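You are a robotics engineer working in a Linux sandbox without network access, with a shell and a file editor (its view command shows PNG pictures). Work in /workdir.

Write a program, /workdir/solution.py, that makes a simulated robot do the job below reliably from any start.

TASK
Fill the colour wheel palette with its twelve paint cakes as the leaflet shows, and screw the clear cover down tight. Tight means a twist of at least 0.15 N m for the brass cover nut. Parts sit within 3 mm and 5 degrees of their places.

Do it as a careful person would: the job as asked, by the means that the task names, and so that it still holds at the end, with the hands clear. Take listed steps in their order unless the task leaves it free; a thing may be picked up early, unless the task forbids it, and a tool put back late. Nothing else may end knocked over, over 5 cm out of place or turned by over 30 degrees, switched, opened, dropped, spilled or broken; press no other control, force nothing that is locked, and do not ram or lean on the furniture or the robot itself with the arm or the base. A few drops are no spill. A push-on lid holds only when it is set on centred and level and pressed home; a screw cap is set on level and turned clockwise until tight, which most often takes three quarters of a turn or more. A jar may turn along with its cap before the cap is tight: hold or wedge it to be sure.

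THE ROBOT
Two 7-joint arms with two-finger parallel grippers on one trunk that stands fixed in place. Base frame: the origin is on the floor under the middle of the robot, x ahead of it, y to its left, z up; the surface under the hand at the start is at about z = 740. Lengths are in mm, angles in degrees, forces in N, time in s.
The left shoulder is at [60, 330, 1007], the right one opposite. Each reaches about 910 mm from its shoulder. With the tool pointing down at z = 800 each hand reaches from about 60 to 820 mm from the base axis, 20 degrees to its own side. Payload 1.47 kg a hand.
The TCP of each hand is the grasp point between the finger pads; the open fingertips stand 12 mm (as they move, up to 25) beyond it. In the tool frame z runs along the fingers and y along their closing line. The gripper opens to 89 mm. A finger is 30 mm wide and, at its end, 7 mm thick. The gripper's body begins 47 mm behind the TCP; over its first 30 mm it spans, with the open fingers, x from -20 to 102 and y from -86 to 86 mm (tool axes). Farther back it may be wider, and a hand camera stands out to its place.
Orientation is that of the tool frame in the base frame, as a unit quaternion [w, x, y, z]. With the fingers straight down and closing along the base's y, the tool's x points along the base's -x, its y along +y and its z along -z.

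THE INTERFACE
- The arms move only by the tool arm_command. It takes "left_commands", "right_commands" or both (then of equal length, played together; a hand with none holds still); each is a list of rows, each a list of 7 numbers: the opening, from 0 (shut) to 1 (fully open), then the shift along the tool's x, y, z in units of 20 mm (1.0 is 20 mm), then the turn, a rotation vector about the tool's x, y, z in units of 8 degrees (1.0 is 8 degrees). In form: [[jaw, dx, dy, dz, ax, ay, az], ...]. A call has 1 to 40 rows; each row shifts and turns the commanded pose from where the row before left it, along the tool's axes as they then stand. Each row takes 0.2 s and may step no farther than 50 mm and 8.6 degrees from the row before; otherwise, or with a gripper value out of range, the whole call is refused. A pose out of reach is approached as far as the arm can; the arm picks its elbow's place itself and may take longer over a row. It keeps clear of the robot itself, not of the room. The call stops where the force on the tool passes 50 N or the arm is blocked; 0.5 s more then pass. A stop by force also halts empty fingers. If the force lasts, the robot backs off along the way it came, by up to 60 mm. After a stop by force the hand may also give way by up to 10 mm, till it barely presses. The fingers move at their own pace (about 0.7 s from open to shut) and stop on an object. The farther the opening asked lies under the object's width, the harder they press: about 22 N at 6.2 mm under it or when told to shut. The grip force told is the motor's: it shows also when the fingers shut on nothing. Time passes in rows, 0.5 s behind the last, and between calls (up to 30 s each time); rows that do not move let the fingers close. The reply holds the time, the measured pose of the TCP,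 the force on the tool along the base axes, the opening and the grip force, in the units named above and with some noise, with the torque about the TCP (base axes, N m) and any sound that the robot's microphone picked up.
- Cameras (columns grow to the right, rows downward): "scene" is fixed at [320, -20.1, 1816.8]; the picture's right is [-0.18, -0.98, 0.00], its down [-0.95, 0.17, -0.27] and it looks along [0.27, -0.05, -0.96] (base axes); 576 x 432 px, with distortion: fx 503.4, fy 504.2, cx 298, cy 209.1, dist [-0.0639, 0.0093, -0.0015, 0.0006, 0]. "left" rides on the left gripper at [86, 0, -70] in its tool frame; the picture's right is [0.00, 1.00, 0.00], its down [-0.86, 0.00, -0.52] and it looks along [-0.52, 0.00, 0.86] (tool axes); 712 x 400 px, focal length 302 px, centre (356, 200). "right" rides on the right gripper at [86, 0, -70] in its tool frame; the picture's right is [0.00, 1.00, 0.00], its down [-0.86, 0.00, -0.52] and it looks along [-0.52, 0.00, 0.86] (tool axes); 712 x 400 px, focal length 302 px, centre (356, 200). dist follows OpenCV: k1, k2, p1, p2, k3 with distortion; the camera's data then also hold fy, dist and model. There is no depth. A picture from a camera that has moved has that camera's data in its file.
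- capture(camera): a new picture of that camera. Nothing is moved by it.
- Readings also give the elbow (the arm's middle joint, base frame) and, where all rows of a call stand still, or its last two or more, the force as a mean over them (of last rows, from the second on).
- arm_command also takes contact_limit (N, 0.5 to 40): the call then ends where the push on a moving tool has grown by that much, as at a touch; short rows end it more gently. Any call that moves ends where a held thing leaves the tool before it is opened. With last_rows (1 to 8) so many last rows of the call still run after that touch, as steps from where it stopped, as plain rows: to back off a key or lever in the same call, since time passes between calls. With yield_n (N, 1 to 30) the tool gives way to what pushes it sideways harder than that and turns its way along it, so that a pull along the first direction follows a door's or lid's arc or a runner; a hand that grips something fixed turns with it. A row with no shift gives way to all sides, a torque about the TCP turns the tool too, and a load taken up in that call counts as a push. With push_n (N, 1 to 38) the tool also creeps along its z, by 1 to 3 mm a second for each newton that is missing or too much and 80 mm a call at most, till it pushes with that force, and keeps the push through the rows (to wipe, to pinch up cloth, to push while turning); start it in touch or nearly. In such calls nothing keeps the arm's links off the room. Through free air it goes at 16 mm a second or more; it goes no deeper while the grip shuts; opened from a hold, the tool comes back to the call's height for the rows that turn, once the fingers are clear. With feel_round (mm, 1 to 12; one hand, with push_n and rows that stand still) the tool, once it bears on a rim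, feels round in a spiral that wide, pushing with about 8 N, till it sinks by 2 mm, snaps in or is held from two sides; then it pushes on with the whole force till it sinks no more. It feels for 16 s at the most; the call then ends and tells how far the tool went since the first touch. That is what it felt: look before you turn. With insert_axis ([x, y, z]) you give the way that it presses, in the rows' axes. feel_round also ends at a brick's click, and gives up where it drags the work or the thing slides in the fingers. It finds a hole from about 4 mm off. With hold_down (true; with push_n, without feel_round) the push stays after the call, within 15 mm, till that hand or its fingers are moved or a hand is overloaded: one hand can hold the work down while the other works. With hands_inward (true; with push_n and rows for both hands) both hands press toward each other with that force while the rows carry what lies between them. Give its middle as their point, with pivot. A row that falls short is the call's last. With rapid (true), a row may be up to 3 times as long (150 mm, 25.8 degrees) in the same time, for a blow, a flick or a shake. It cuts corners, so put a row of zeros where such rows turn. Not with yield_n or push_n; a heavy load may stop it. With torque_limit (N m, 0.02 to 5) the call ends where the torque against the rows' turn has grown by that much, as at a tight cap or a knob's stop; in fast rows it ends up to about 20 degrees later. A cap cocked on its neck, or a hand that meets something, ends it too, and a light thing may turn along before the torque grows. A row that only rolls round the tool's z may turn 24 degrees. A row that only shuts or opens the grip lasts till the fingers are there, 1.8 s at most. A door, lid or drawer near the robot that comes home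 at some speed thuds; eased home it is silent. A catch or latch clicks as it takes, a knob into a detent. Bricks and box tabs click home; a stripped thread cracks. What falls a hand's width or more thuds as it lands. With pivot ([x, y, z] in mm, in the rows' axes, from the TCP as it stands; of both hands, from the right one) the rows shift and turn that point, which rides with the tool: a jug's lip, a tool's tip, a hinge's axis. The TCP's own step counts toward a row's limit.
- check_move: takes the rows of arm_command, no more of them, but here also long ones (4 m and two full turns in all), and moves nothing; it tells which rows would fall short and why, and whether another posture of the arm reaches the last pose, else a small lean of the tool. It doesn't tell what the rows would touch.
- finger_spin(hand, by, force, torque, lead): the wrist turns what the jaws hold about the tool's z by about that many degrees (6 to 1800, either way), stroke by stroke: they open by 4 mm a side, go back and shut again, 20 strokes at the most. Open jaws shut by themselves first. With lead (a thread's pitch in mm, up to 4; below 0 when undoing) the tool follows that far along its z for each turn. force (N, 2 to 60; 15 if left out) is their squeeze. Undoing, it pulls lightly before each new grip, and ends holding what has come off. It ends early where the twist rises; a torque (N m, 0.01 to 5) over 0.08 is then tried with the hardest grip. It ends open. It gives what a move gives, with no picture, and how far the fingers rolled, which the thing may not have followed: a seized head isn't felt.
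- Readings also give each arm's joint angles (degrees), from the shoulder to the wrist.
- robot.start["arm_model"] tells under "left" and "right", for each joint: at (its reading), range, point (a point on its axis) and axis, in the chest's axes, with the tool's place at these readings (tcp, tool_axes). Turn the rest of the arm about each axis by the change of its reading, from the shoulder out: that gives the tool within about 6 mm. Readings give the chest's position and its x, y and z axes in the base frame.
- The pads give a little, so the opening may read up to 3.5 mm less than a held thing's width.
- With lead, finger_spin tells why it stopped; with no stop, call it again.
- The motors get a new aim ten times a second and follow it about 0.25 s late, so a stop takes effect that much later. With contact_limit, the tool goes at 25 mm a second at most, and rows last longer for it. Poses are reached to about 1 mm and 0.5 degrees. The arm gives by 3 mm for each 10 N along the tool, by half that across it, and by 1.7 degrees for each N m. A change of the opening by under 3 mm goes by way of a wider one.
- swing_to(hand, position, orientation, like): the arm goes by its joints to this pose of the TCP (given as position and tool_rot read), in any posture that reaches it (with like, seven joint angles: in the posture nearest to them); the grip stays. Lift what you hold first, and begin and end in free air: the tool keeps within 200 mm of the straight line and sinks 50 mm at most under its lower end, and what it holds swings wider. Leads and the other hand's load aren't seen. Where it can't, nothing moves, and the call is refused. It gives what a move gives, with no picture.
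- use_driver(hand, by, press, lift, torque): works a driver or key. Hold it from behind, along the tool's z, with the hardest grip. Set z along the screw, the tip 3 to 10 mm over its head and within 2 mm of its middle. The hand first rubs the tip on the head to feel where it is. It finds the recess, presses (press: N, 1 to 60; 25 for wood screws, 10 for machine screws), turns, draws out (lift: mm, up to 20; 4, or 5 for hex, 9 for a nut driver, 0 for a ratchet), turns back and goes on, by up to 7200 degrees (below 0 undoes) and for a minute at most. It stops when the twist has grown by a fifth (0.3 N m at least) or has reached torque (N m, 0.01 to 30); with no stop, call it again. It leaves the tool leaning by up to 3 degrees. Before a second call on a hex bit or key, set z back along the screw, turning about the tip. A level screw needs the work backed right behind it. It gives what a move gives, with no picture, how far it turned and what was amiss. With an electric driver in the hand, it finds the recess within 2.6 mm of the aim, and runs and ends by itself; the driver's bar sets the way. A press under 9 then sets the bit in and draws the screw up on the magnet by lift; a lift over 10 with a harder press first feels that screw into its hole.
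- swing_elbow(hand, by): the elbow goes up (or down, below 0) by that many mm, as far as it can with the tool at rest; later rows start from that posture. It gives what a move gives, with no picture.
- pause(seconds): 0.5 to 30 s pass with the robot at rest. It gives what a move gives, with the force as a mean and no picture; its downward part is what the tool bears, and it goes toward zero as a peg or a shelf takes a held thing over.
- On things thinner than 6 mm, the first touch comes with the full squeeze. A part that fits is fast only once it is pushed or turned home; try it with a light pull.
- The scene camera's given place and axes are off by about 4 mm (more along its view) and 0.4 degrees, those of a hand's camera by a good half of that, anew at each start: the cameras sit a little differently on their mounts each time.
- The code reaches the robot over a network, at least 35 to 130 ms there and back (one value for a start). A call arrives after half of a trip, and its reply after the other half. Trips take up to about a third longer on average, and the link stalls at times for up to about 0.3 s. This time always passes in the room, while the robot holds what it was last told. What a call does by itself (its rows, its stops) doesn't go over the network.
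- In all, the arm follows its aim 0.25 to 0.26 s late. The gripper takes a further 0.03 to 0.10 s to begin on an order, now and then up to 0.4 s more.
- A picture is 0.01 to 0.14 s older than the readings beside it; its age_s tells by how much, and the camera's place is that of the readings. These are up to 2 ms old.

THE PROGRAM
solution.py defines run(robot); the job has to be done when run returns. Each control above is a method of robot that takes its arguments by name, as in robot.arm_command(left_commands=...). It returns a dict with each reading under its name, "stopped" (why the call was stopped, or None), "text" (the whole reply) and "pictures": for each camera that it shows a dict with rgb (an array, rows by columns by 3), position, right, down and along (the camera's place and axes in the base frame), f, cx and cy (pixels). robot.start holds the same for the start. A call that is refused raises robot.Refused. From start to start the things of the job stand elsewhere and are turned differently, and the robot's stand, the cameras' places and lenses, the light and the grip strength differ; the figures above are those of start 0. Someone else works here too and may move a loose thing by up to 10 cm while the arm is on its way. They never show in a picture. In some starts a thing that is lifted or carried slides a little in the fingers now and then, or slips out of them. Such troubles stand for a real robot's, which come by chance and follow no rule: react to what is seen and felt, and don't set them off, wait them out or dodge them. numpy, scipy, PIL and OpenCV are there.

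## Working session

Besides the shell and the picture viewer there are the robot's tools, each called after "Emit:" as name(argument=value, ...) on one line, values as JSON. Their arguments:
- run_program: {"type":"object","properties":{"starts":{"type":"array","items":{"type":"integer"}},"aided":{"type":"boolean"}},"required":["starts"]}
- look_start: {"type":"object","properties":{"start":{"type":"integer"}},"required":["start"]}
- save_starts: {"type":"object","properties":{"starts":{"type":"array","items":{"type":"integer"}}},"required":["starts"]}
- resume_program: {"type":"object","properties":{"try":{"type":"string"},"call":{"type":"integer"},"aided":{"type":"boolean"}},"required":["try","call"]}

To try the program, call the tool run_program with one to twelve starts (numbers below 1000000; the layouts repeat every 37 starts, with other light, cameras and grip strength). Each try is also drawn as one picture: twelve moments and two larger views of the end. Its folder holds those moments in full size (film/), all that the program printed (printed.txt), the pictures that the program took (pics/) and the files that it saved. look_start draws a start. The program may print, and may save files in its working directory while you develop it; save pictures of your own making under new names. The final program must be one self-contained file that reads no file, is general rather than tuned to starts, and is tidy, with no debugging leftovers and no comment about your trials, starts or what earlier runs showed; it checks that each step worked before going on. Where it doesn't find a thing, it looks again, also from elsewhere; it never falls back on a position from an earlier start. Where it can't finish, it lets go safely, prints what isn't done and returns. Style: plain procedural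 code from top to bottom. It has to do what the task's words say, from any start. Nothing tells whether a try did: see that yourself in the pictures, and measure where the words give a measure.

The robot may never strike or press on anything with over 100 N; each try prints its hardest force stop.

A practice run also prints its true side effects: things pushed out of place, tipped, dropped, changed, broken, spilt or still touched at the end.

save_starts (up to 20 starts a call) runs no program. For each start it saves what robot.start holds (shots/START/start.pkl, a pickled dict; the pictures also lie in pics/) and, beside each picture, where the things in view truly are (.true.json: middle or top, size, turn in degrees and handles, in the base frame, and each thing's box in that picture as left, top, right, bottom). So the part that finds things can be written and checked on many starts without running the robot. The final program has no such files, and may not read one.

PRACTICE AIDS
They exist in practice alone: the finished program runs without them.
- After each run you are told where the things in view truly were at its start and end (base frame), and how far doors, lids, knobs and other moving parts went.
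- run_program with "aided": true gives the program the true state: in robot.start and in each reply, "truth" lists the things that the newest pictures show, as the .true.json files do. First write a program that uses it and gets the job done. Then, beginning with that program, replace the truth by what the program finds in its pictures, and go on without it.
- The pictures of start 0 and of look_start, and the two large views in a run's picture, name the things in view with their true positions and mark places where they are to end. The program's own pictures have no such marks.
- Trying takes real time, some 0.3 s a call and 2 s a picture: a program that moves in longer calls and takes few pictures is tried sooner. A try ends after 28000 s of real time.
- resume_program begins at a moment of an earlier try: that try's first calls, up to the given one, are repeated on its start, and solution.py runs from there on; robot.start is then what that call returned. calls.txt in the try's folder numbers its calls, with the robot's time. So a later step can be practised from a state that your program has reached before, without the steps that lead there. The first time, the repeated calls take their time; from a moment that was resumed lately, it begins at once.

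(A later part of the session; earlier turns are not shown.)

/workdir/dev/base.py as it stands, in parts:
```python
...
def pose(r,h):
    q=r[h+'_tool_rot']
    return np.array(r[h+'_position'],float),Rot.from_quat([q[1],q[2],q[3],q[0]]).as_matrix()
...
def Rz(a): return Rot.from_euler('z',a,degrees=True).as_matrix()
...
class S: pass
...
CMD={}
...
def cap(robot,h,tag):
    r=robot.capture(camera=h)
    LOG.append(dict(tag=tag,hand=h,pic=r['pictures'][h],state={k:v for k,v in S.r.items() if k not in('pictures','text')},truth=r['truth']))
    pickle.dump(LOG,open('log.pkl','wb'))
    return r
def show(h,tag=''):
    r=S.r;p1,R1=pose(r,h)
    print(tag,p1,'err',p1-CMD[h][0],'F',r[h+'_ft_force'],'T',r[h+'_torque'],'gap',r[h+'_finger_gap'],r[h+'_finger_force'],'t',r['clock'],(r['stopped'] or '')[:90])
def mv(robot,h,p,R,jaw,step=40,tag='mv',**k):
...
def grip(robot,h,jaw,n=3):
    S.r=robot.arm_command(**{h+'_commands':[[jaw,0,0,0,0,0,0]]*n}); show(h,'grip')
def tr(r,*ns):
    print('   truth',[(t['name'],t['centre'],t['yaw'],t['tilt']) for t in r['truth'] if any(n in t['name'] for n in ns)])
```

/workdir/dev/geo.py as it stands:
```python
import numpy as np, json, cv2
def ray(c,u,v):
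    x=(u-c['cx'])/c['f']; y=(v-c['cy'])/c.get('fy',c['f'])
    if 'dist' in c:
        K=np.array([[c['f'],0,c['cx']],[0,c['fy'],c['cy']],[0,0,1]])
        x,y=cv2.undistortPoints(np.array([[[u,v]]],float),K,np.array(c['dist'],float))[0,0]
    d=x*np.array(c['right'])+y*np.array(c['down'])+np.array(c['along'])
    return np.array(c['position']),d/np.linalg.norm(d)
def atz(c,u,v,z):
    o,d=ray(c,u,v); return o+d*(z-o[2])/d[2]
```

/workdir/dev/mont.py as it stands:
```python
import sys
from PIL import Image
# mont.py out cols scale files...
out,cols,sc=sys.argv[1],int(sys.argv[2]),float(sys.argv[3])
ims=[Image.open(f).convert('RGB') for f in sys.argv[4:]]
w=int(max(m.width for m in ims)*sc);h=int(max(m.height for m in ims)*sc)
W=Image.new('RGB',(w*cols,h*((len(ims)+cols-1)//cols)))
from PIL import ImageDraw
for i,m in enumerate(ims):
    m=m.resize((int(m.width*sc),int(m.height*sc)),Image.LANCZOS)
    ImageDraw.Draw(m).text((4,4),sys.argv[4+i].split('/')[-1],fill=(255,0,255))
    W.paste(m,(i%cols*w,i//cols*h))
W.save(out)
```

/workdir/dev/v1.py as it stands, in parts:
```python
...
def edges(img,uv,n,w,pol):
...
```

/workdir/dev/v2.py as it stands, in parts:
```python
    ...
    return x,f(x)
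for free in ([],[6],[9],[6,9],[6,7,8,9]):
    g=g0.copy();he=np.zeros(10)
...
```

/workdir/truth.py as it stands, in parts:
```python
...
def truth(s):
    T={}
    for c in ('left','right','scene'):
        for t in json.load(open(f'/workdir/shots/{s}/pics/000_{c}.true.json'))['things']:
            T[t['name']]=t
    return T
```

Emit:
resume_program(try="007_start0", call=109, aided=true)

```text
start 0: the program ran to its end; ended at 261 s after 5 calls; force stops 0; side effects: none; picture: runs/008_start0/film.png
truly, at the start (base frame, mm): colour wheel palette middle [522.0, -143.0, 780.0], turned -89.0 degrees; yellow paint cake middle [388.0, -12.0, 750.0], turned -146.0 degrees; orange paint cake middle [535.0, 39.0, 759.0], turned -73.0 degrees; red paint cake middle [642.0, 233.0, 750.0], turned 167.0 degrees; pink paint cake middle [360.0, 80.0, 750.0], turned -171.0 degrees; purple paint cake middle [495.0, 112.0, 759.0], turned 87.0 degrees; blue paint cake middle [712.0, 120.0, 759.0], turned 41.0 degrees; teal paint cake middle [698.0, 202.0, 753.0], turned -179.0 degrees; green paint cake middle [744.0, 7.0, 759.0], turned 6.0 degrees; brown paint cake middle [713.0, 60.0, 759.0], turned 2.0 degrees; black paint cake middle [741.0, -58.0, 759.0], turned -161.0 degrees; grey paint cake middle [570.0, 187.0, 754.0], turned 23.0 degrees; white paint cake middle [653.0, -218.0, 759.0], turned -73.0 degrees; clear palette cover middle [591.0, -492.0, 758.0], turned 1.0 degrees; brass cover nut middle [666.0, -136.0, 756.0], turned -44.0 degrees; paint project board middle [610.0, -165.0, 744.0], turned -90.0 degrees
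truly, at the end (base frame, mm): colour wheel palette middle [521.0, -144.0, 780.0], turned -89.0 degrees; yellow paint cake middle [388.0, -12.0, 750.0], turned -146.0 degrees; orange paint cake middle [586.0, -180.0, 768.0], turned -100.0 degrees; red paint cake middle [642.0, 233.0, 750.0], turned 167.0 degrees; pink paint cake middle [360.0, 80.0, 750.0], turned -171.0 degrees; purple paint cake middle [495.0, 112.0, 759.0], turned 87.0 degrees; blue paint cake middle [712.0, 120.0, 759.0], turned 41.0 degrees; teal paint cake middle [698.0, 202.0, 753.0], turned -179.0 degrees; green paint cake middle [744.0, 7.0, 759.0], turned 6.0 degrees; brown paint cake middle [713.0, 60.0, 759.0], turned 2.0 degrees; black paint cake middle [741.0, -58.0, 759.0], turned -161.0 degrees; grey paint cake middle [570.0, 187.0, 754.0], turned 23.0 degrees; white paint cake middle [653.0, -218.0, 759.0], turned -73.0 degrees; clear palette cover middle [522.0, -144.0, 789.0], turned 1.0 degrees; brass cover nut middle [521.0, -144.0, 806.0], turned -71.0 degrees; paint project board middle [610.0, -165.0, 744.0], turned -90.0 degrees
spin [ 520.6 -144.8  829. ] err [-0.3 -0.4  0. ] F [-0.2, 0.8, 0.2] T [-0.01, 0.01, 0.01] gap 41.5 0.1 t 248.8 the twist at the wrist rose to the torque asked for
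   TEXT ['fingers rolled: 21.0', 'strokes: 2', 'stopped: the twist at the wrist rose to the torque asked for']
   truth [('colour wheel palette', [521.0, -144.0, 780.0], -89.0, 0), ('clear palette cover', [522.0, -144.0, 789.0], 1.0, 0), ('brass cover nut', [521.0, -144.0, 806.0], -67.0, 0)]
spin [ 520.5 -144.7  829.2] err [-0.4 -0.3  0.2] F [0.8, 0.2, -0.1] T [-0.02, 0.0, -0.01] gap 41.5 0.1 t 260.5 the twist at the wrist rose to the torque asked for
   TEXT ['fingers rolled: 2.0', 'strokes: 2', 'stopped: the twist at the wrist rose to the torque asked for']
   truth [('colour wheel palette', [521.0, -144.0, 780.0], -89.0, 0), ('clear palette cover', [522.0, -144.0, 789.0], 1.0, 0), ('brass cover nut', [521.0, -144.0, 806.0], -71.0, 0)]
```

```bash
cd /workdir; cat dev/base.py > solution.py; cat >> solution.py <<'E'
def extra(r): print('   TEXT',[l for l in r['text'].split('\n') if not l.startswith(('left_','chest','right_','clock'))])
def run(robot):
    S.r=robot.pause(seconds=0.5)
    h='right'; CMD[h]=pose(S.r,h)
    for t in (0.2,0.25,0.3,0.4):
        S.r=robot.finger_spin(hand=h,by=90,lead=1.0,torque=t); show(h,'spin %s'%t); extra(S.r)
        r=cap(robot,h,'spun'); tr(r,'wheel','nut')
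    CMD[h]=pose(S.r,h)
    grip(robot,h,0)
    p,R=CMD[h]
    S.r=robot.pause(seconds=2); print(S.r['right_mean force'])
    mv(robot,h,p+[0,0,15],R,0,step=4)
    S.r=robot.pause(seconds=2); print(S.r['right_mean force'])
    mv(robot,h,p+[40,-130,15],Rz(40)@R,0,step=10)
    mv(robot,h,p+[40,-130,-3],Rz(40)@R,0,step=2,contact_limit=8)
    grip(robot,h,0.6)
    mv(robot,h,p+[40,-130,80],Rz(40)@R,0.6)
    r=cap(robot,h,'spun'); tr(r,'wheel','nut')
E
```

```text
(no output)
```

Emit:
resume_program(try="007_start0", call=109, aided=true)

```text
start 0: the program ran to its end; ended at 308 s after 18 calls; force stops 0; side effects: none; picture: runs/009_start0/film.png
truly, at the start (base frame, mm): colour wheel palette middle [522.0, -143.0, 780.0], turned -89.0 degrees; yellow paint cake middle [388.0, -12.0, 750.0], turned -146.0 degrees; orange paint cake middle [535.0, 39.0, 759.0], turned -73.0 degrees; red paint cake middle [642.0, 233.0, 750.0], turned 167.0 degrees; pink paint cake middle [360.0, 80.0, 750.0], turned -171.0 degrees; purple paint cake middle [495.0, 112.0, 759.0], turned 87.0 degrees; blue paint cake middle [712.0, 120.0, 759.0], turned 41.0 degrees; teal paint cake middle [698.0, 202.0, 753.0], turned -179.0 degrees; green paint cake middle [744.0, 7.0, 759.0], turned 6.0 degrees; brown paint cake middle [713.0, 60.0, 759.0], turned 2.0 degrees; black paint cake middle [741.0, -58.0, 759.0], turned -161.0 degrees; grey paint cake middle [570.0, 187.0, 754.0], turned 23.0 degrees; white paint cake middle [653.0, -218.0, 759.0], turned -73.0 degrees; clear palette cover middle [591.0, -492.0, 758.0], turned 1.0 degrees; brass cover nut middle [666.0, -136.0, 756.0], turned -44.0 degrees; paint project board middle [610.0, -165.0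, 744.0], turned -90.0 degrees
truly, at the end (base frame, mm): colour wheel palette middle [560.0, -274.0, 780.0], turned -48.0 degrees; yellow paint cake middle [388.0, -12.0, 750.0], turned -146.0 degrees; orange paint cake middle [633.0, -258.0, 768.0], turned -59.0 degrees; red paint cake middle [642.0, 233.0, 750.0], turned 167.0 degrees; pink paint cake middle [360.0, 80.0, 750.0], turned -171.0 degrees; purple paint cake middle [495.0, 112.0, 759.0], turned 87.0 degrees; blue paint cake middle [712.0, 120.0, 759.0], turned 41.0 degrees; teal paint cake middle [698.0, 202.0, 753.0], turned -179.0 degrees; green paint cake middle [744.0, 7.0, 759.0], turned 6.0 degrees; brown paint cake middle [713.0, 60.0, 759.0], turned 2.0 degrees; black paint cake middle [741.0, -58.0, 759.0], turned -161.0 degrees; grey paint cake middle [570.0, 188.0, 754.0], turned 23.0 degrees; white paint cake middle [660.0, -221.0, 759.0], turned -60.0 degrees; clear palette cover middle [561.0, -273.0, 789.0], turned 42.0 degrees; brass cover nut middle [560.0, -274.0, 806.0], turned -32.0 degrees; paint project board middle [610.0, -165.0, 744.0], turned -90.0 degrees
spin 0.2 [ 520.7 -144.6  829.3] err [-0.3 -0.4  0. ] F [-0.5, 0.3, 0.1] T [-0.01, 0.03, 0.01] gap 41.6 0.0 t 248.8 the twist at the wrist rose to the torque asked for
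   TEXT ['fingers rolled: 21.0', 'strokes: 2', 'stopped: the twist at the wrist rose to the torque asked for']
   truth [('colour wheel palette', [521.0, -144.0, 780.0], -89.0, 0), ('brass cover nut', [521.0, -144.0, 806.0], -67.0, 0)]
spin 0.25 [ 520.6 -144.6  829.4] err [-0.4 -0.4  0.1] F [-0.4, 0.1, -0.3] T [0.03, 0.01, 0.0] gap 41.6 0.0 t 260.6 the twist at the wrist rose to the torque asked for
   TEXT ['fingers rolled: 2.0', 'strokes: 2', 'stopped: the twist at the wrist rose to the torque asked for']
   truth [('colour wheel palette', [521.0, -144.0, 780.0], -89.0, 0), ('brass cover nut', [521.0, -144.0, 806.0], -71.0, 0)]
spin 0.3 [ 520.5 -143.6  829.5] err [-0.5  0.6  0.2] F [1.2, 1.2, 0.6] T [0.01, 0.05, 0.04] gap 41.7 0.1 t 276.1 
   TEXT ['fingers rolled: 90.0', 'strokes: 2']
   truth [('colour wheel palette', [521.0, -144.0, 780.0], -89.0, 0), ('brass cover nut', [521.0, -144.0, 806.0], -72.0, 0)]
spin 0.4 [ 520.5 -143.7  829.8] err [-0.5  0.5  0.5] F [-0.1, 0.9, -0.4] T [0.0, 0.0, -0.01] gap 42.3 0.1 t 291.5 
   TEXT ['fingers rolled: 90.0', 'strokes: 2']
   truth [('colour wheel palette', [521.0, -144.0, 780.0], -90.0, 0), ('brass cover nut', [521.0, -144.0, 806.0], -73.0, 0)]
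grip [ 520.5 -143.7  829.8] err [0. 0. 0.] F [0.1, 0.4, 0.2] T [-0.01, -0.02, -0.03] gap 27.5 21.8 t 293.1 
[0.14, -0.14, 0.08]
mv [ 520.9 -144.1  843.4] err [ 0.4 -0.4 -1.4] F [-0.9, -0.2, -9.7] T [0.05, 0.03, -0.02] gap 27.5 21.9 t 297.1 
[-0.03, -0.04, -9.86]
mv [ 559.1 -274.2  843.8] err [-1.4 -0.5 -1. ] F [0.2, 0.8, -10.2] T [0.02, 0.0, 0.0] gap 27.5 22.0 t 303.1 
mv [ 559.8 -274.1  830.2] err [-0.7 -0.4  3.4] F [0.8, 0.2, -9.7] T [0.01, 0.06, -0.05] gap 27.5 21.5 t 305.6 stopped in row 9 (right hand): the force on the tool changed by as much as was asked; the 
grip [ 560.6 -274.   830.1] err [ 0.8  0.1 -0.1] F [0.3, -0.8, 0.0] T [0.0, 0.02, 0.0] gap 53.7 0.1 t 307.0 
mv [ 563.6 -276.6  908.8] err [ 3.1 -2.9 -1. ] F [0.6, -0.6, -0.2] T [0.0, 0.01, -0.01] gap 53.7 0.0 t 308.1 
   truth [('colour wheel palette', [560.0, -274.0, 780.0], -48.0, 0), ('brass cover nut', [560.0, -274.0, 806.0], -32.0, 0)]
```

```bash
cd /workdir; d=$(ls -d runs/* | tail -1); head -8 $d/printed.txt | cut -c1-320
```

```text
spin 0.2 [ 520.7 -144.6  829.3] err [-0.3 -0.4  0. ] F [-0.5, 0.3, 0.1] T [-0.01, 0.03, 0.01] gap 41.6 0.0 t 248.8 the twist at the wrist rose to the torque asked for
   TEXT ['fingers rolled: 21.0', 'strokes: 2', 'stopped: the twist at the wrist rose to the torque asked for']
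   truth [('colour wheel palette', [521.0, -144.0, 780.0], -89.0, 0), ('brass cover nut', [521.0, -144.0, 806.0], -67.0, 0)]
spin 0.25 [ 520.6 -144.6  829.4] err [-0.4 -0.4  0.1] F [-0.4, 0.1, -0.3] T [0.03, 0.01, 0.0] gap 41.6 0.0 t 260.6 the twist at the wrist rose to the torque asked for
   TEXT ['fingers rolled: 2.0', 'strokes: 2', 'stopped: the twist at the wrist rose to the torque asked for']
   truth [('colour wheel palette', [521.0, -144.0, 780.0], -89.0, 0), ('brass cover nut', [521.0, -144.0, 806.0], -71.0, 0)]
spin 0.3 [ 520.5 -143.6  829.5] err [-0.5  0.6  0.2] F [1.2, 1.2, 0.6] T [0.01, 0.05, 0.04] gap 41.7 0.1 t 276.1 
   TEXT ['fingers rolled: 90.0', 'strokes: 2']
```

```bash
cd /workdir; python3 dev/mont.py /tmp/a.png 4 0.62 $(for s in 3 5 8 9 11 14 18 22 25 29 30 35; do echo shots/$s/pics/000_right.png; done); cat > dev/leaf.py <<'E'
import sys; sys.path.insert(0,'dev'); sys.path.insert(0,'.')
from geo import *; from truth import *
import pickle
np.set_printoptions(precision=1,suppress=True)
def tri(rs):
    A=sum(np.eye(3)-np.outer(d,d) for o,d in rs); b=sum((np.eye(3)-np.outer(d,d))@o for o,d in rs); return np.linalg.solve(A,b)
c=json.load(open('runs/004_start0/pics/008_right.json')); s=json.load(open('shots/0/pics/000_scene.json'))
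f=lambda u,v:(711.5-u/2.5,399.5-v/2.5)
tl=tri([ray(c,*f(181,43)),ray(s,217.3,19.3)]); bl=tri([ray(c,*f(316,990)),ray(s,244,146)]); br=tri([ray(c,*f(1532,968)),ray(s,422.5,115)])
print(tl,bl,br)
print('wall corner',atz(s,45,103,740),atz(s,38,207,740),atz(s,565,18,740),'front',atz(s,197,420,740),atz(s,510,365,740))
W=[]
for k in range(37):
    T=truth(k); d=pickle.load(open(f'shots/{k}/start.pkl','rb')); s=d['pictures']['scene']
    if 'paint project board' not in T: continue
    o=np.array(T['paint project board']['centre'])-[610,-165,744]
    a,b=np.meshgrid(np.linspace(.64,1,110),np.linspace(.36,0,80))
    P=bl+o+a[...,None]*(br-bl)+b[...,None]*(tl-bl)
    M=np.array([s['right'],s['down'],s['along']]);q=((P-s['position'])@M.T).reshape(-1,3)
    uv=cv2.projectPoints(q,np.zeros(3),np.zeros(3),np.array([[s['f'],0,s['cx']],[0,s['fy'],s['cy']],[0,0,1]]),np.array(s['dist'],float))[0].reshape(80,110,2).astype(np.float32)
    W.append(cv2.resize(cv2.remap(s['rgb'],uv[...,0],uv[...,1],cv2.INTER_CUBIC),None,fx=1.6,fy=1.6))
cv2.imwrite('/tmp/b.png',np.vstack([np.hstack(W[i*7:i*7+7]) for i in range(5)])[...,::-1])
E
python3 dev/leaf.py
```

```text
[ 934.5   25.7 1009.4] [782.9  21.1 760.7] [ 801.  -409.6  723.5]
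wall corner [989.2 479.8 740. ] [729. 505. 740.] [ 998.3 -836.7  740. ] front [222.  204.4 740. ] [ 211. -448.  740.]
```

View /tmp/a.png

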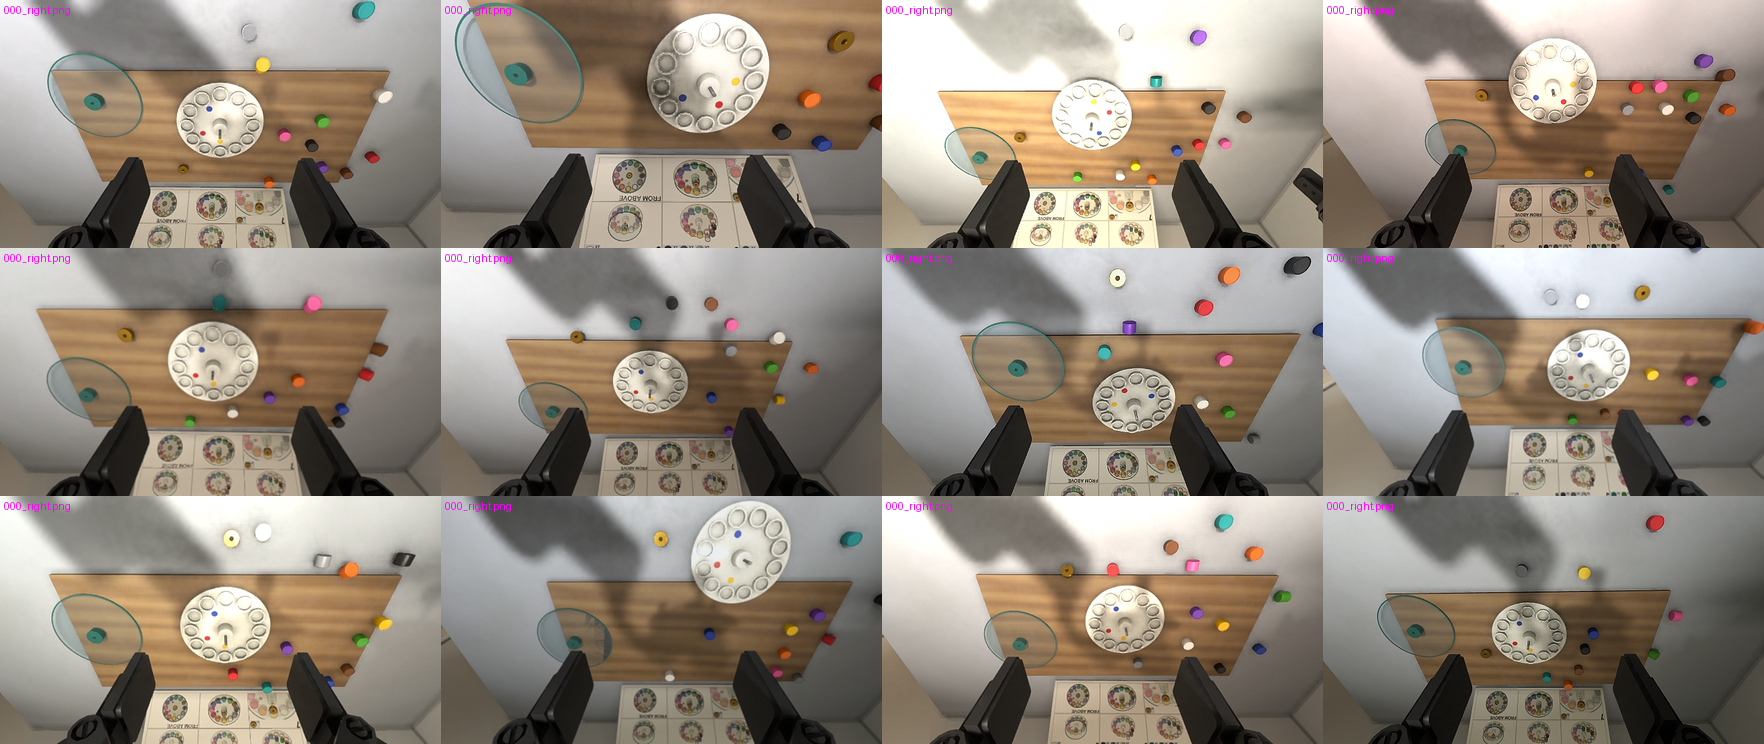

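View /tmp/b.png

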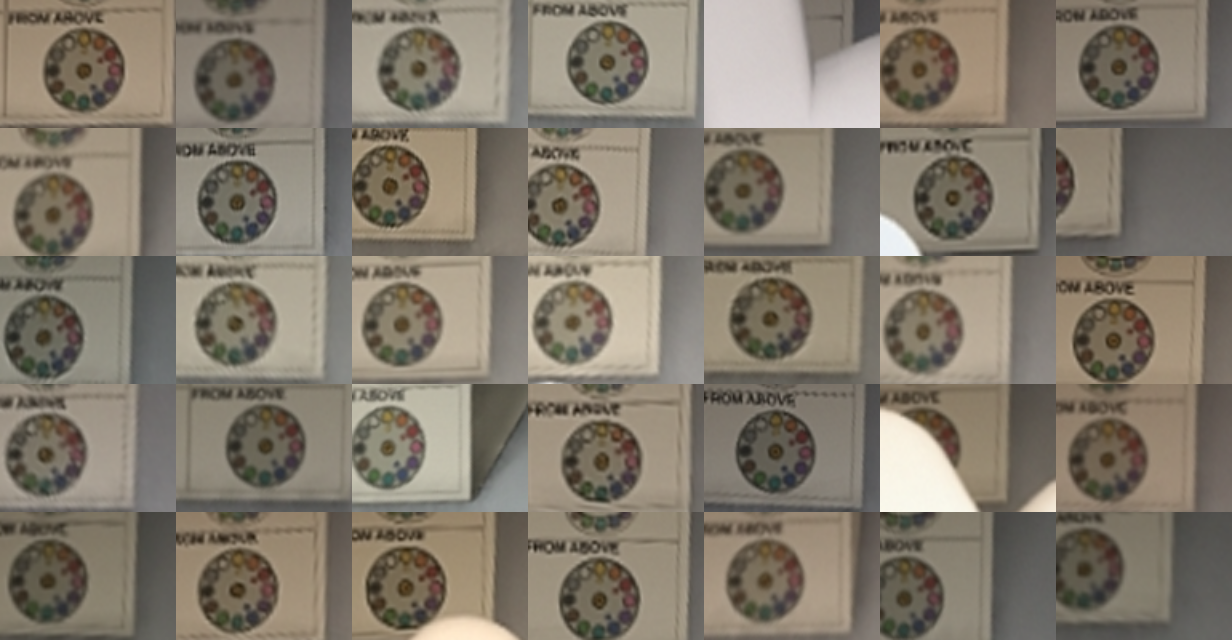

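```bash
cd /workdir; sed -e 's/for free in (\[\],\[6\],\[9\],\[6,9\],\[6,7,8,9\]):/for free,ex in (([],.5),([],1),([],2.2)):\n    imgs=[((e["pic"]["rgb"].astype(np.float32)+2)\/128)**ex*6\/ex for e in L]/' dev/v2.py > dev/v3.py; python3 dev/v3.py mix; cat > dev/leaf2.py <<'E'
import sys; sys.path.insert(0,'dev')
from geo import *
np.set_printoptions(precision=1,suppress=True)
def tri(rs):
    A=sum(np.eye(3)-np.outer(d,d) for o,d in rs); b=sum((np.eye(3)-np.outer(d,d))@o for o,d in rs); return np.linalg.solve(A,b)
D='runs/004_start0/pics/'
sift=cv2.SIFT_create(contrastThreshold=.01)
a,b='003_right','005_right'
F=[sift.detectAndCompute(cv2.imread(D+k+'.png',0),None) for k in (a,b)]
C=[json.load(open(D+k+'.json')) for k in (a,b)]
P=[]
for m,n in cv2.BFMatcher().knnMatch(F[0][1],F[1][1],k=2):
    if m.distance<.7*n.distance:
        rs=[ray(C[0],*F[0][0][m.queryIdx].pt),ray(C[1],*F[1][0][m.trainIdx].pt)]
        p=tri(rs)
        if np.linalg.norm(np.cross(p-rs[0][0],rs[0][1]))<1.5 and 790<p[0]<1000 and p[2]>750: P.append(p)
P=np.array(P);k=np.polyfit(P[:,2]-740,P[:,0],1);ok=abs(np.polyval(k,P[:,2]-740)-P[:,0])<8;k=np.polyfit(P[ok,2]-740,P[ok,0],1);print(len(P),ok.sum(),k*[100,1],P[ok].min(0),P[ok].max(0))
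c=json.load(open(D+'008_right.json'))
for u,v in [(181,43),(1660,35),(316,990),(1532,968)]:
    o,d=ray(c,711.5-u/2.5,399.5-v/2.5); t=(k[1]+k[0]*(o[2]-740)-o[0])/(d[0]-k[0]*d[2]); print(o+t*d)
E
python3 dev/leaf2.py
```

```text
[] [ 522.22 -142.75  757.13    0.48   -0.05   -0.06   99.01   75.07   13.21   16.79    7.73    6.59   46.81   15.81   22.46] 
     [-0.113 -0.198  3.044  0.046  0.011  0.147 -0.     0.     0.    -0.   ] med [0.205 0.361 0.421 0.397 0.405] 7170
[] [ 522.2  -142.76  757.2     0.48   -0.03   -0.07   98.88   75.04   13.27   16.76    7.81    6.75   46.8    15.79   22.46] 
     [-0.139 -0.125  3.068  0.059  0.017  0.144 -0.    -0.     0.     0.   ] med [0.197 0.369 0.408 0.351 0.381] 7194
[] [ 522.15 -142.76  757.44    0.49    0.02   -0.09   98.61   75.01   13.44   16.69    7.89    6.97   46.79   15.7    22.31] 
     [-0.193  0.051  2.987  0.094  0.028  0.144 -0.    -0.     0.     0.   ] med [0.216 0.453 0.375 0.265 0.414] 7206
360 353 [ 58.5 784.8] [ 791.6 -383.1  754.2] [ 940.5   25.9 1003.5]
[ 940.9   34.5 1006.9]
[ 941.7 -389.  1008.4]
[788.5  31.  746.3]
[ 790.7 -388.5  750.1]
```

```bash
mkdir -p /workdir/src; cd /workdir; cat > src/a_head.py <<'E'
"""Fill the colour wheel palette as the leaflet shows and screw its cover down.

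The hand cameras find everything by fitting the known shapes to edges. The right hand fills
the wells and fits cover and nut. Cakes that are out of its reach, lean or lie on their side
are first stood upright on a free spot. Lengths are in mm, angles in degrees.
"""
from types import SimpleNamespace as Record

import cv2
import numpy as np
from scipy import ndimage, optimize, signal
from scipy.spatial.transform import Rotation

# The leaflet's order, clockwise from the yellow dot; steps 2 to 5 take three cakes each.
CAKES = ["yellow", "orange", "red", "pink", "purple", "blue",
         "teal", "green", "brown", "black", "grey", "white"]
DOTS = {0: "yellow", 2: "red", 5: "blue"}

# Radius and half height of the round parts.
CAKE, NUT, KNOB = (13.0, 10.0), (14.0, 7.0), (17.0, 9.5)
COVER_RADIUS, COVER_PLATE = 96.0, 3.0
# The palette; heights count from the top of its disc.
DISC_RADIUS, DISC_THICK = 98.7, 8.4
WELL_CIRCLE, WELL_INNER, WELL_OUTER, WELL_HEIGHT = 75.0, 13.45, 16.65, 7.9
DOT_CIRCLE, DOT_RADIUS = 46.8, 7.0
HUB_RADIUS, HUB_HEIGHT, STUD_HEIGHT = 15.8, 22.3, 53.6
# The work place. The leaflet leans back from just behind the board.
TABLE, BOARD_TOP, BOARD_HALF = 740.0, 749.0, np.array([160.0, 340.0])
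LEAFLET_GAP, LEAFLET_LEAN = 12.0, 0.58
AREA = (250.0, 900.0, -640.0, 500.0)

# The robot.
SHOULDER = {"left": np.array([60.0, 330.0, 1007.0]), "right": np.array([60.0, -330.0, 1007.0])}
PARK = {"left": np.array([350.0, 310.0, 1000.0]), "right": np.array([380.0, -400.0, 1000.0])}
OTHER = {"left": "right", "right": "left"}
FULL_GAP, TIP, TRAVEL, REACH = 89.0, 25.0, 862.0, 628.0
CAMERA_PLACE = np.array([86.0, 0.0, -70.0])
CAMERA_AXES = np.array([[0, 1, 0], [-0.8551, 0, -0.5186], [-0.5186, 0, 0.8551]]).T
UP = np.array([0.0, 0.0, 1.0])
FLIP = np.diag([1.0, -1.0, -1.0])


class GiveUp(Exception):
    """The job can't be carried on."""


# ---------------------------------------------------------------- geometry

def unit(v):
    return v / np.maximum(np.linalg.norm(v, axis=-1, keepdims=True), 1e-9)


def length(v):
    return np.linalg.norm(v, axis=-1)


def wrap(angle):
    return (angle + 180.0) % 360.0 - 180.0


def turn(vector):
    return Rotation.from_rotvec(vector, degrees=True).as_matrix()


def level(angle):
    """The level unit vector with this compass angle."""
    a = np.radians(angle)
    return np.stack([np.cos(a), np.sin(a), 0 * a], axis=-1)


def compass(v):
    return np.degrees(np.arctan2(v[1], v[0]))


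def angle_between(a, b):
    return np.degrees(np.arccos(np.clip(a @ b, -1, 1)))


def frame_about(axis, towards):
    """Axes with z along axis and x as near to towards as can be."""
    y = np.cross(axis, towards)
    y = unit(y if length(y) > 1e-6 else np.cross(axis, [0.6, 0.8, 0.0]))
    return np.column_stack([np.cross(y, axis), y, axis])


def tool(heading, tilt=0.0):
    """Fingers down, the camera's side towards heading and raised by tilt."""
    return turn(heading * UP) @ turn([0, -tilt, 0]) @ FLIP


def heading_of(rot):
    m = rot @ FLIP
    return np.degrees(np.arctan2(m[1, 0] - m[0, 1], m[0, 0] + m[1, 1]))


def wrist_roll(hand, place, rot):
    """How far the wrist is rolled from the middle of its range."""
    return wrap(heading_of(rot) - compass(place - SHOULDER[hand]))


def stretch(hand, place, rot):
    """Distance from shoulder to wrist that this tool pose needs."""
    v = place - 247.0 * rot[:, 2] - SHOULDER[hand]
    along = v @ rot[:, 2]
    return np.hypot(along, np.sqrt(np.maximum((v * v).sum(-1) - along ** 2, 0)) - 76.0)


def reachable(hand, place, rot):
    return 190.0 < stretch(hand, place, rot) < REACH and abs(wrist_roll(hand, place, rot)) < 162.0


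E
cat > src/b_move.py <<'E'
# ---------------------------------------------------------------- moving

def measured(w, hand):
    q = w.reply[hand + "_tool_rot"]
    rot = Rotation.from_quat([q[1], q[2], q[3], q[0]]).as_matrix()
    return np.array(w.reply[hand + "_position"], float), rot


def gap(w, hand):
    return w.reply[hand + "_finger_gap"]


def send(w, hand, rows, **options):
    """Play rows. True if they all ran; if not, the aim is set to where the tool is."""
    for i in range(0, len(rows), 40):
        w.reply = w.robot.arm_command(**{hand + "_commands": rows[i:i + 40]}, **options)
        if w.reply["stopped"]:
            w.aim[hand] = measured(w, hand)
            return False
    return True


def rows_along(w, hand, poses, step):
    """Rows through the poses. The wrist rolls the way that keeps it within its range."""
    place, rot = w.aim[hand]
    joint = w.reply[hand + "_joint angles"][6] * (1 if hand == "left" else -1)
    guess = compass(place - SHOULDER[hand]) + joint
    heading = guess + wrap(heading_of(rot) - guess)
    rows = []
    for goal, goal_rot in poses:
        start, start_heading = place, heading
        heading = compass(goal - SHOULDER[hand]) + wrist_roll(hand, goal, goal_rot)
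        if angle_between(rot[:, 0], goal_rot[:, 0]) < 8 and length(goal - start) < 100:
            heading = start_heading + wrap(heading - start_heading)
        lean = turn(-start_heading * UP) @ rot
        swing = Rotation.from_matrix(turn(-heading * UP) @ goal_rot @ lean.T).as_rotvec(degrees=True)
        count = max(length(goal - start) / step, np.hypot(heading - start_heading, length(swing)) / 7.5)
        count = max(1, int(np.ceil(count)))
        for t in np.arange(1, count + 1) / count:
            p = start + t * (goal - start)
            r = turn((start_heading + t * (heading - start_heading)) * UP) @ turn(t * swing) @ lean
            spin = Rotation.from_matrix(rot.T @ r).as_rotvec(degrees=True)
            rows.append([w.jaw[hand], *(rot.T @ (p - place) / 20).tolist(), *(spin / 8).tolist()])
            place, rot = p, r
    return rows


def follow(w, hand, poses, step=40.0, **options):
    """Move through the poses. True if the tool got to the last one."""
    if not send(w, hand, rows_along(w, hand, poses, step), **options):
        return False
    place, rot = measured(w, hand)
    goal, goal_rot = poses[-1]
    missed = np.degrees(Rotation.from_matrix(rot.T @ goal_rot).magnitude())
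    arrived = length(place - goal) < 8.0 and missed < 2.5
    w.aim[hand] = (goal, goal_rot) if arrived else (place, rot)
    return arrived


def shift(w, hand, by, step=20.0, **options):
    place, rot = w.aim[hand]
    return follow(w, hand, [(place + by, rot)], step, **options)


def home_in(w, hand, goal, within, tries=4):
    """Small moves until the measured tool stands at goal, in spite of the arm's play."""
    for _ in range(tries):
        error = goal - measured(w, hand)[0]
        if length(error[:2]) < within and abs(error[2]) < 1.2:
            break
        shift(w, hand, 0.7 * error)


def set_gap(w, hand, opening):
    w.jaw[hand] = opening / FULL_GAP
    send(w, hand, [[w.jaw[hand], 0, 0, 0, 0, 0, 0]] * 2)


def raised(place, height):
    return np.array([place[0], place[1], max(place[2], height)])


def travel(w, hand, goal, rot):
    """Take the empty hand up, across and down to a pose; the other hand makes way."""
    if length(w.aim[OTHER[hand]][0] - PARK[OTHER[hand]]) > 30 and goal is not PARK[hand]:
        travel(w, OTHER[hand], PARK[OTHER[hand]], tool(0))
    start, start_rot = w.aim[hand]
    poses = [(raised(start, TRAVEL), start_rot)]
    swings = abs(wrist_roll(hand, goal, rot) - wrist_roll(hand, start, start_rot)) > 15
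    if swings or length(goal - start) > 150:
        for place, r in ((start, start_rot), (goal, rot)):
            place = raised(place, TRAVEL)
            away = place - SHOULDER[hand]
            place[:2] -= unit(away[:2]) * max(0.0, length(away[:2]) - 660.0)
            place[0] = min(place[0], w.leaflet_foot - 95.0)
            poses.append((place, r))
    poses += [(raised(goal, TRAVEL), rot), (goal, rot)]
    poses = [p for p, q in zip(poses, [w.aim[hand]] + poses)
             if length(p[0] - q[0]) > 0.5 or np.abs(p[1] - q[1]).max() > 0.005]
    if not poses or follow(w, hand, poses):
        return True
    return change_posture(w, hand, goal, rot)


def change_posture(w, hand, goal, rot):
    """After a move that fell short: swing by the joints to above the pose and come down on it."""
    shift(w, hand, raised(w.aim[hand][0], 930.0) - w.aim[hand][0])
    above = goal - rot[:, 2] * max(0.0, 930.0 - goal[2])
    x, y, z, s = Rotation.from_matrix(rot).as_quat().tolist()
    side = 1 if hand == "left" else -1
    like = [-side * compass(goal - SHOULDER[hand]), 25, 0, 95, 0, 60, side * wrist_roll(hand, goal, rot)]
    try:
        w.reply = w.robot.swing_to(hand=hand, position=above.tolist(), orientation=[s, x, y, z],
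                                   like=[float(a) for a in like])
    except w.robot.Refused:
        return False
    w.aim[hand] = measured(w, hand)
    return follow(w, hand, [(goal, rot)])


E
cat > src/c_view.py <<'E'
# ---------------------------------------------------------------- pictures

def look(w, hand):
    """A picture from the hand at rest, with the pose it was taken from."""
    w.reply = w.robot.pause(seconds=0.5)
    picture = w.robot.capture(camera=hand)["pictures"][hand]
    return make_view(w, hand, picture, measured(w, hand)[0], gap(w, hand))


def make_view(w, hand, picture, place, opening):
    axes = np.column_stack([picture["right"], picture["down"], picture["along"]])
    rot = Rotation.from_matrix(axes @ CAMERA_AXES.T).as_matrix()
    rgb = np.asarray(picture["rgb"], np.float32)
    view = Record(hand=hand, place=place, rot=rot, rgb=rgb, light=(rgb / 255) ** 2.2, f=picture["f"],
                  middle=np.array([picture["cx"], picture["cy"]]) - 0.5)
    mount_camera(view, w.mount[hand])
    view.free = np.ones(rgb.shape[:2], np.uint8)
    tip = np.interp(opening, [0, 26, 53, 70, 89], [24.5, 25, 22.5, 18.5, 12])
    for thick, front in ((9, 1), (17, -17), (38, -40)):
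        for side in (-1, 1):
            box = [[x, side * (opening / 2 + y), z] for x in (-17, 17) for y in (-1.5, thick)
                   for z in (tip + front, -55)]
            corners = project(view, place + np.array(box) @ rot.T)
            cv2.fillConvexPoly(view.free, cv2.convexHull(corners.round().astype(np.int32)), 0)
    view.free = cv2.erode(view.free, np.ones((7, 7), np.uint8), borderValue=0)
    return view


def mount_camera(view, mount):
    """Place the camera; mount is its shift and turn from where it should sit on the hand."""
    axes = view.rot @ CAMERA_AXES
    view.eye = view.place + view.rot @ CAMERA_PLACE + axes @ mount[:3]
    view.axes = axes @ turn(mount[3:])


def project(view, points):
    q = (points - view.eye) @ view.axes
    return view.middle + view.f * q[..., :2] / np.maximum(q[..., 2:], 1.0)


def sample(image, pixels, how=cv2.INTER_LINEAR):
    grid = np.asarray(pixels, np.float32).reshape(-1, pixels.shape[-2], 2)
    values = cv2.remap(image, np.clip(grid, -50, 2000), None, how)
    return values.reshape(pixels.shape[:-1] + image.shape[2:])


def in_sight(view, pixels):
    return sample(view.free, pixels, cv2.INTER_NEAREST) > 0


def on_plane(view, pixel, height):
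    ray = view.axes @ np.append((pixel - view.middle) / view.f, 1.0)
    return view.eye + ray * (height - view.eye[2]) / ray[2]


def view_from(w, hand, eye, heading, tilt):
    """Bring the hand's camera to eye and look."""
    rot = tool(heading, tilt)
    w.jaw[hand] = 1.0
    travel(w, hand, np.array(eye, float) - rot @ CAMERA_PLACE, rot)
    return look(w, hand)


E
cat > src/f_plan.py <<'E'
# ---------------------------------------------------------------- planning

def size_of(name):
    return NUT if name == "nut" else KNOB if name == "cover" else CAKE


def board_inset(w, points):
    """How far points lie inside the board's outline; below 0 outside it."""
    local = np.abs((points[..., :2] - w.board.centre) @ w.board.rot) - BOARD_HALF
    return -(length(np.maximum(local, 0)) + np.minimum(local.max(-1), 0))


def ground(w, points, margin=0.0):
    return np.where(board_inset(w, points) > -margin, BOARD_TOP, TABLE)


def from_column(points, centre, radius, top):
    """Distance from points to an upright column."""
    d = np.stack([length(points[..., :2] - centre[:2]) - radius, points[..., 2] - top], -1)
    return length(np.maximum(d, 0)) + np.minimum(d.max(-1), 0)


def room(w, points, but):
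    """Distance from points to the nearest thing other than the named one."""
    local = (points - w.palette.centre) @ w.palette.rot
    d = np.minimum(from_column(local, np.zeros(3), DISC_RADIUS, 0.0),
                   from_column(local, np.zeros(3), HUB_RADIUS, HUB_HEIGHT))
    d = np.minimum(d, from_column(local, np.zeros(3), 3.0, STUD_HEIGHT))
    near = np.abs(length(local[..., :2]) - WELL_CIRCLE) - WELL_OUTER
    d = np.minimum(d, np.maximum(near, local[..., 2] - WELL_HEIGHT))
    for name, thing in w.things.items():
        if name != but:
            radius, half = size_of(name)
            leaning = thing.axis[2] < 0.98
            d = np.minimum(d, from_column(points, thing.centre, radius + 3 * leaning,
                                          thing.centre[2] + half + 5 * leaning))
            if name == "cover":
                d = np.minimum(d, from_column(points, thing.centre, COVER_RADIUS, thing.centre[2] - 5))
    side = w.board.centre[1] + BOARD_HALF[1]
    for name, thing in w.things.items():
        if thing.centre[0] > w.leaflet_foot and thing.centre[1] > w.board.centre[1]:
            side = min(side, thing.centre[1] - 45.0)
    before = 0.86 * (w.leaflet_foot + LEAFLET_LEAN * (points[..., 2] - TABLE) - points[..., 0])
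    return np.minimum(d, np.maximum(before, points[..., 1] - side))


def hand_points(opening):
    """Points on the fingers, and on the rest of the hand, in the tool's axes."""
    fingers = [[x, side * (opening / 2 + y), z] for side in (-1, 1) for x in (-15, -5, 5, 15)
               for y, z in ((0, TIP), (7, TIP), (7, TIP - 9), (14, TIP - 20), (16, TIP - 34))]
    body = [[x, side * y, z] for side in (-1, 1) for x in (-20, 20)
            for y, z in ((opening / 2 + 32, -22), (opening / 2 + 44, -47), (35, -47), (0, -47))]
    body += [[x, y, z] for x, z in ((60, -47), (104, -47), (112, -95)) for y in (-26, 0, 26)]
    body += [[r * np.cos(a), r * np.sin(a), z] for a in np.arange(8) * np.pi / 4
             for r, z in ((40, -80), (45, -130), (55, -190), (60, -250))]
    return np.array(fingers, float), np.array(body, float)


def hand_cost(w, hand, place, rot, opening, but):
    """Cost of a tool pose: strain on the arm, and too little room round the hand."""
    fingers, body = (place + p @ rot.T for p in hand_points(opening))
    clear = min(room(w, fingers, but).min(), room(w, body, but).min() - 4,
                (body[:, 2] - ground(w, body, 5)).min() - 4)
    cost = 1.5 * max(0.0, 12.0 - clear) + 25.0 * max(0.0, 2.0 - clear)
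    cost += max(0.0, abs(wrist_roll(hand, place, rot)) - 110.0) * 0.12
    span = stretch(hand, place, rot)
    return cost + max(0.0, span - 600.0) * 0.1 + max(0.0, 290.0 - span) * 0.1


def lean_in_hand(axis, rot):
    """Angle of a thing's axis about the closing line; above 0 if its top faces the camera's side."""
    return np.degrees(np.arctan2(axis @ rot[:, 0], -axis @ rot[:, 2]))


def grasp_rotations(axis):
    """Tool orientations that close across the axis."""
    rotations = []
    if abs(axis[2]) > 0.96:
        down = -axis * np.sign(axis[2])
        rotations += [frame_about(down, level(a)) for a in range(0, 360, 10)]
    downs = [-UP] + [np.sin(np.radians(t)) * level(a) - np.cos(np.radians(t)) * UP
                     for t in (8, 16, 24, 32) for a in range(0, 360, 15)]
    for down in downs:
        if abs(down @ axis) < 0.995:
            rotations += [frame_about(down, axis), frame_about(down, -axis)]
    return rotations


def plan_grasp(w, name, hands=("right", "left")):
    """The best way to take a cake or the nut, or None. It is final if it needs no second grasp."""
    thing, (radius, half) = w.things[name], size_of(name)
    opening = 2 * radius + 18.0
    tips = np.array([[x, y * s, TIP] for x in (-15, 0, 15) for y in (radius, opening / 2 + 7) for s in (-1, 1)])
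    best = None
    for rot in grasp_rotations(thing.axis):
        lean = lean_in_hand(thing.axis, rot)
        straight = abs(lean) < 1.0
        depth = (TIP - 3.0 if name == "nut" else TIP) if straight else TIP - 6.5
        place = thing.centre - rot @ [-4.0 if lean > 50 else 0.0, 0.0, depth]
        points = place + tips @ rot.T
        short = max(0.0, (ground(w, points, 3) + 2.2 - points[:, 2]).max() / -rot[2, 2])
        place = place - short * rot[:, 2]
        cost = 0.25 * angle_between(rot[:, 2], -UP) + 0.5 * short + 8.0 * max(0.0, depth + short - TIP)
        cost += 0.4 * abs(np.degrees(np.arcsin(rot[2, 1])))
        cost += 0.2 * min(max(0.0, lean - 65.0), 28.0) + 0.2 * min(max(0.0, -15.0 - lean), 35.0)
        cost += 20.0 * (not -48.0 < lean < 93.0)
        for hand in hands:
            final = straight and hand == "right"
            total = cost + (0.0 if final else 20.0)
            if (best is None or total < best.cost) and reachable(hand, place, rot) \
                    and reachable(hand, place - 60 * rot[:, 2], rot):
                total += hand_cost(w, hand, place, rot, opening, name)
                total += 0.01 * abs(wrist_roll(hand, place, rot) - wrist_roll(hand, *w.aim[hand]))
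                if best is None or total < best.cost:
                    best = Record(cost=total, hand=hand, place=place, rot=rot, opening=opening, final=final)
    return best


E
cat > dev/gather.py <<'E'
import pickle, time
LOG=[]
_look=look
def look(w,hand):
    w.reply = w.robot.pause(seconds=0.5)
    r=w.robot.capture(camera=hand); picture=r["pictures"][hand]
    LOG.append(dict(tag=w.tag,hand=hand,pic=picture,place=measured(w,hand)[0],gap=gap(w,hand),truth=r['truth'],J=w.reply[hand+'_joint angles'],elbow=w.reply[hand+'_elbow'],aim=w.aim[hand]))
    for t in r['truth']: w.T[t['name']]=t
    return make_view(w, hand, picture, measured(w, hand)[0], gap(w, hand))
def run(robot):
    w=Record(robot=robot,reply=robot.start,aim={},jaw={'left':1.0,'right':1.0},mount={h:np.zeros(6) for h in OTHER},leaflet_foot=780.,things={},T={t['name']:t for t in robot.start['truth']})
    for h in OTHER: w.aim[h]=measured(w,h)
    w.tag='survey'
    for hand,x,y,tilt in [('left',470,220,15),('left',600,220,31),('left',720,220,31),('right',470,-330,15),('right',660,-330,31),('right',720,-50,31),('right',600,-50,31),('right',470,-50,15)]:
        view_from(w,hand,[x,y,1070],0,tilt)
    T=w.T
    b=T.get('paint project board',{'centre':[660,-90,0],'yaw':-90})
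    w.board=Record(centre=np.array(b['centre'][:2],float),rot=turn((b['yaw']+90)*UP)[:2,:2]); w.leaflet_foot=w.board.centre[0]+160+LEAFLET_GAP
    c=np.array(T['colour wheel palette']['centre'])-[0,0,22.6]
    w.palette=Record(centre=c,rot=np.eye(3))
    for n,t in T.items():
        k=n.split()[0] if 'cake' in n else 'nut' if 'nut' in n else 'cover' if 'cover' in n else None
        if k:
            p=np.array(t['centre'],float); g=np.array([board_inset(w,p-d)-board_inset(w,p+d) for d in np.eye(3)]); g=unit(g) if length(g)>0 else level(0)
            a=np.radians(t['tilt']); w.things[k]=Record(centre=p,axis=np.cos(a)*UP+np.sin(a)*g)
    w.tag='calib'
    bear=compass(c-SHOULDER['right'])
    for roll,tilt in ((-135,-5),(-45,25),(45,25),(135,-5)):
        rot=tool(bear+roll,tilt); view_from(w,'right',c-215*rot@CAMERA_AXES[:,2],bear+roll,tilt)
    w.tag='cover'
    travel(w,'right',w.things['cover'].centre+[0,0,62],tool(-60)); look(w,'right')
    names=[n for n,t in w.things.items() if n in('grey','black','white','brown','nut','yellow') or t.axis[2]<.99]
    t0=time.time(); G=[(n,plan_grasp(w,n)) for n in names]
    for n,g in sorted(G,key=lambda q:q[1] is None or q[1].hand=='left'):
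        if g is None: print('no grasp',n,w.things[n].centre); continue
        w.tag=n; w.jaw[g.hand]=0.75
        if g.cost>60: print('costly',n,round(g.cost))
        if not travel(w,g.hand,g.place-g.rot[:,2]*36,g.rot): print('short',n,g.hand,g.place.round(),round(wrist_roll(g.hand,g.place,g.rot)))
        look(w,g.hand)
    w.tag='calib'
    bear=compass(c-SHOULDER['left'])
    for roll,tilt in ((0,45),(-150,-22)):
        rot=tool(bear+roll,tilt); view_from(w,'left',c-250*rot@CAMERA_AXES[:,2],bear+roll,tilt)
    pickle.dump(dict(log=LOG,T=T),open('log.pkl','wb'))
_cp=change_posture
def change_posture(w,hand,goal,rot):
    print('posture',hand,w.tag,goal.round(),measured(w,hand)[0].round(),round(wrist_roll(hand,goal,rot)),np.round(w.reply[hand+'_joint angles']),(w.reply['stopped'] or '')[:60])
    return _cp(w,hand,goal,rot)
E
cat src/a_head.py src/b_move.py src/c_view.py src/f_plan.py dev/gather.py > solution.py; python3 -c "import solution"
```

```text
(no output)
```

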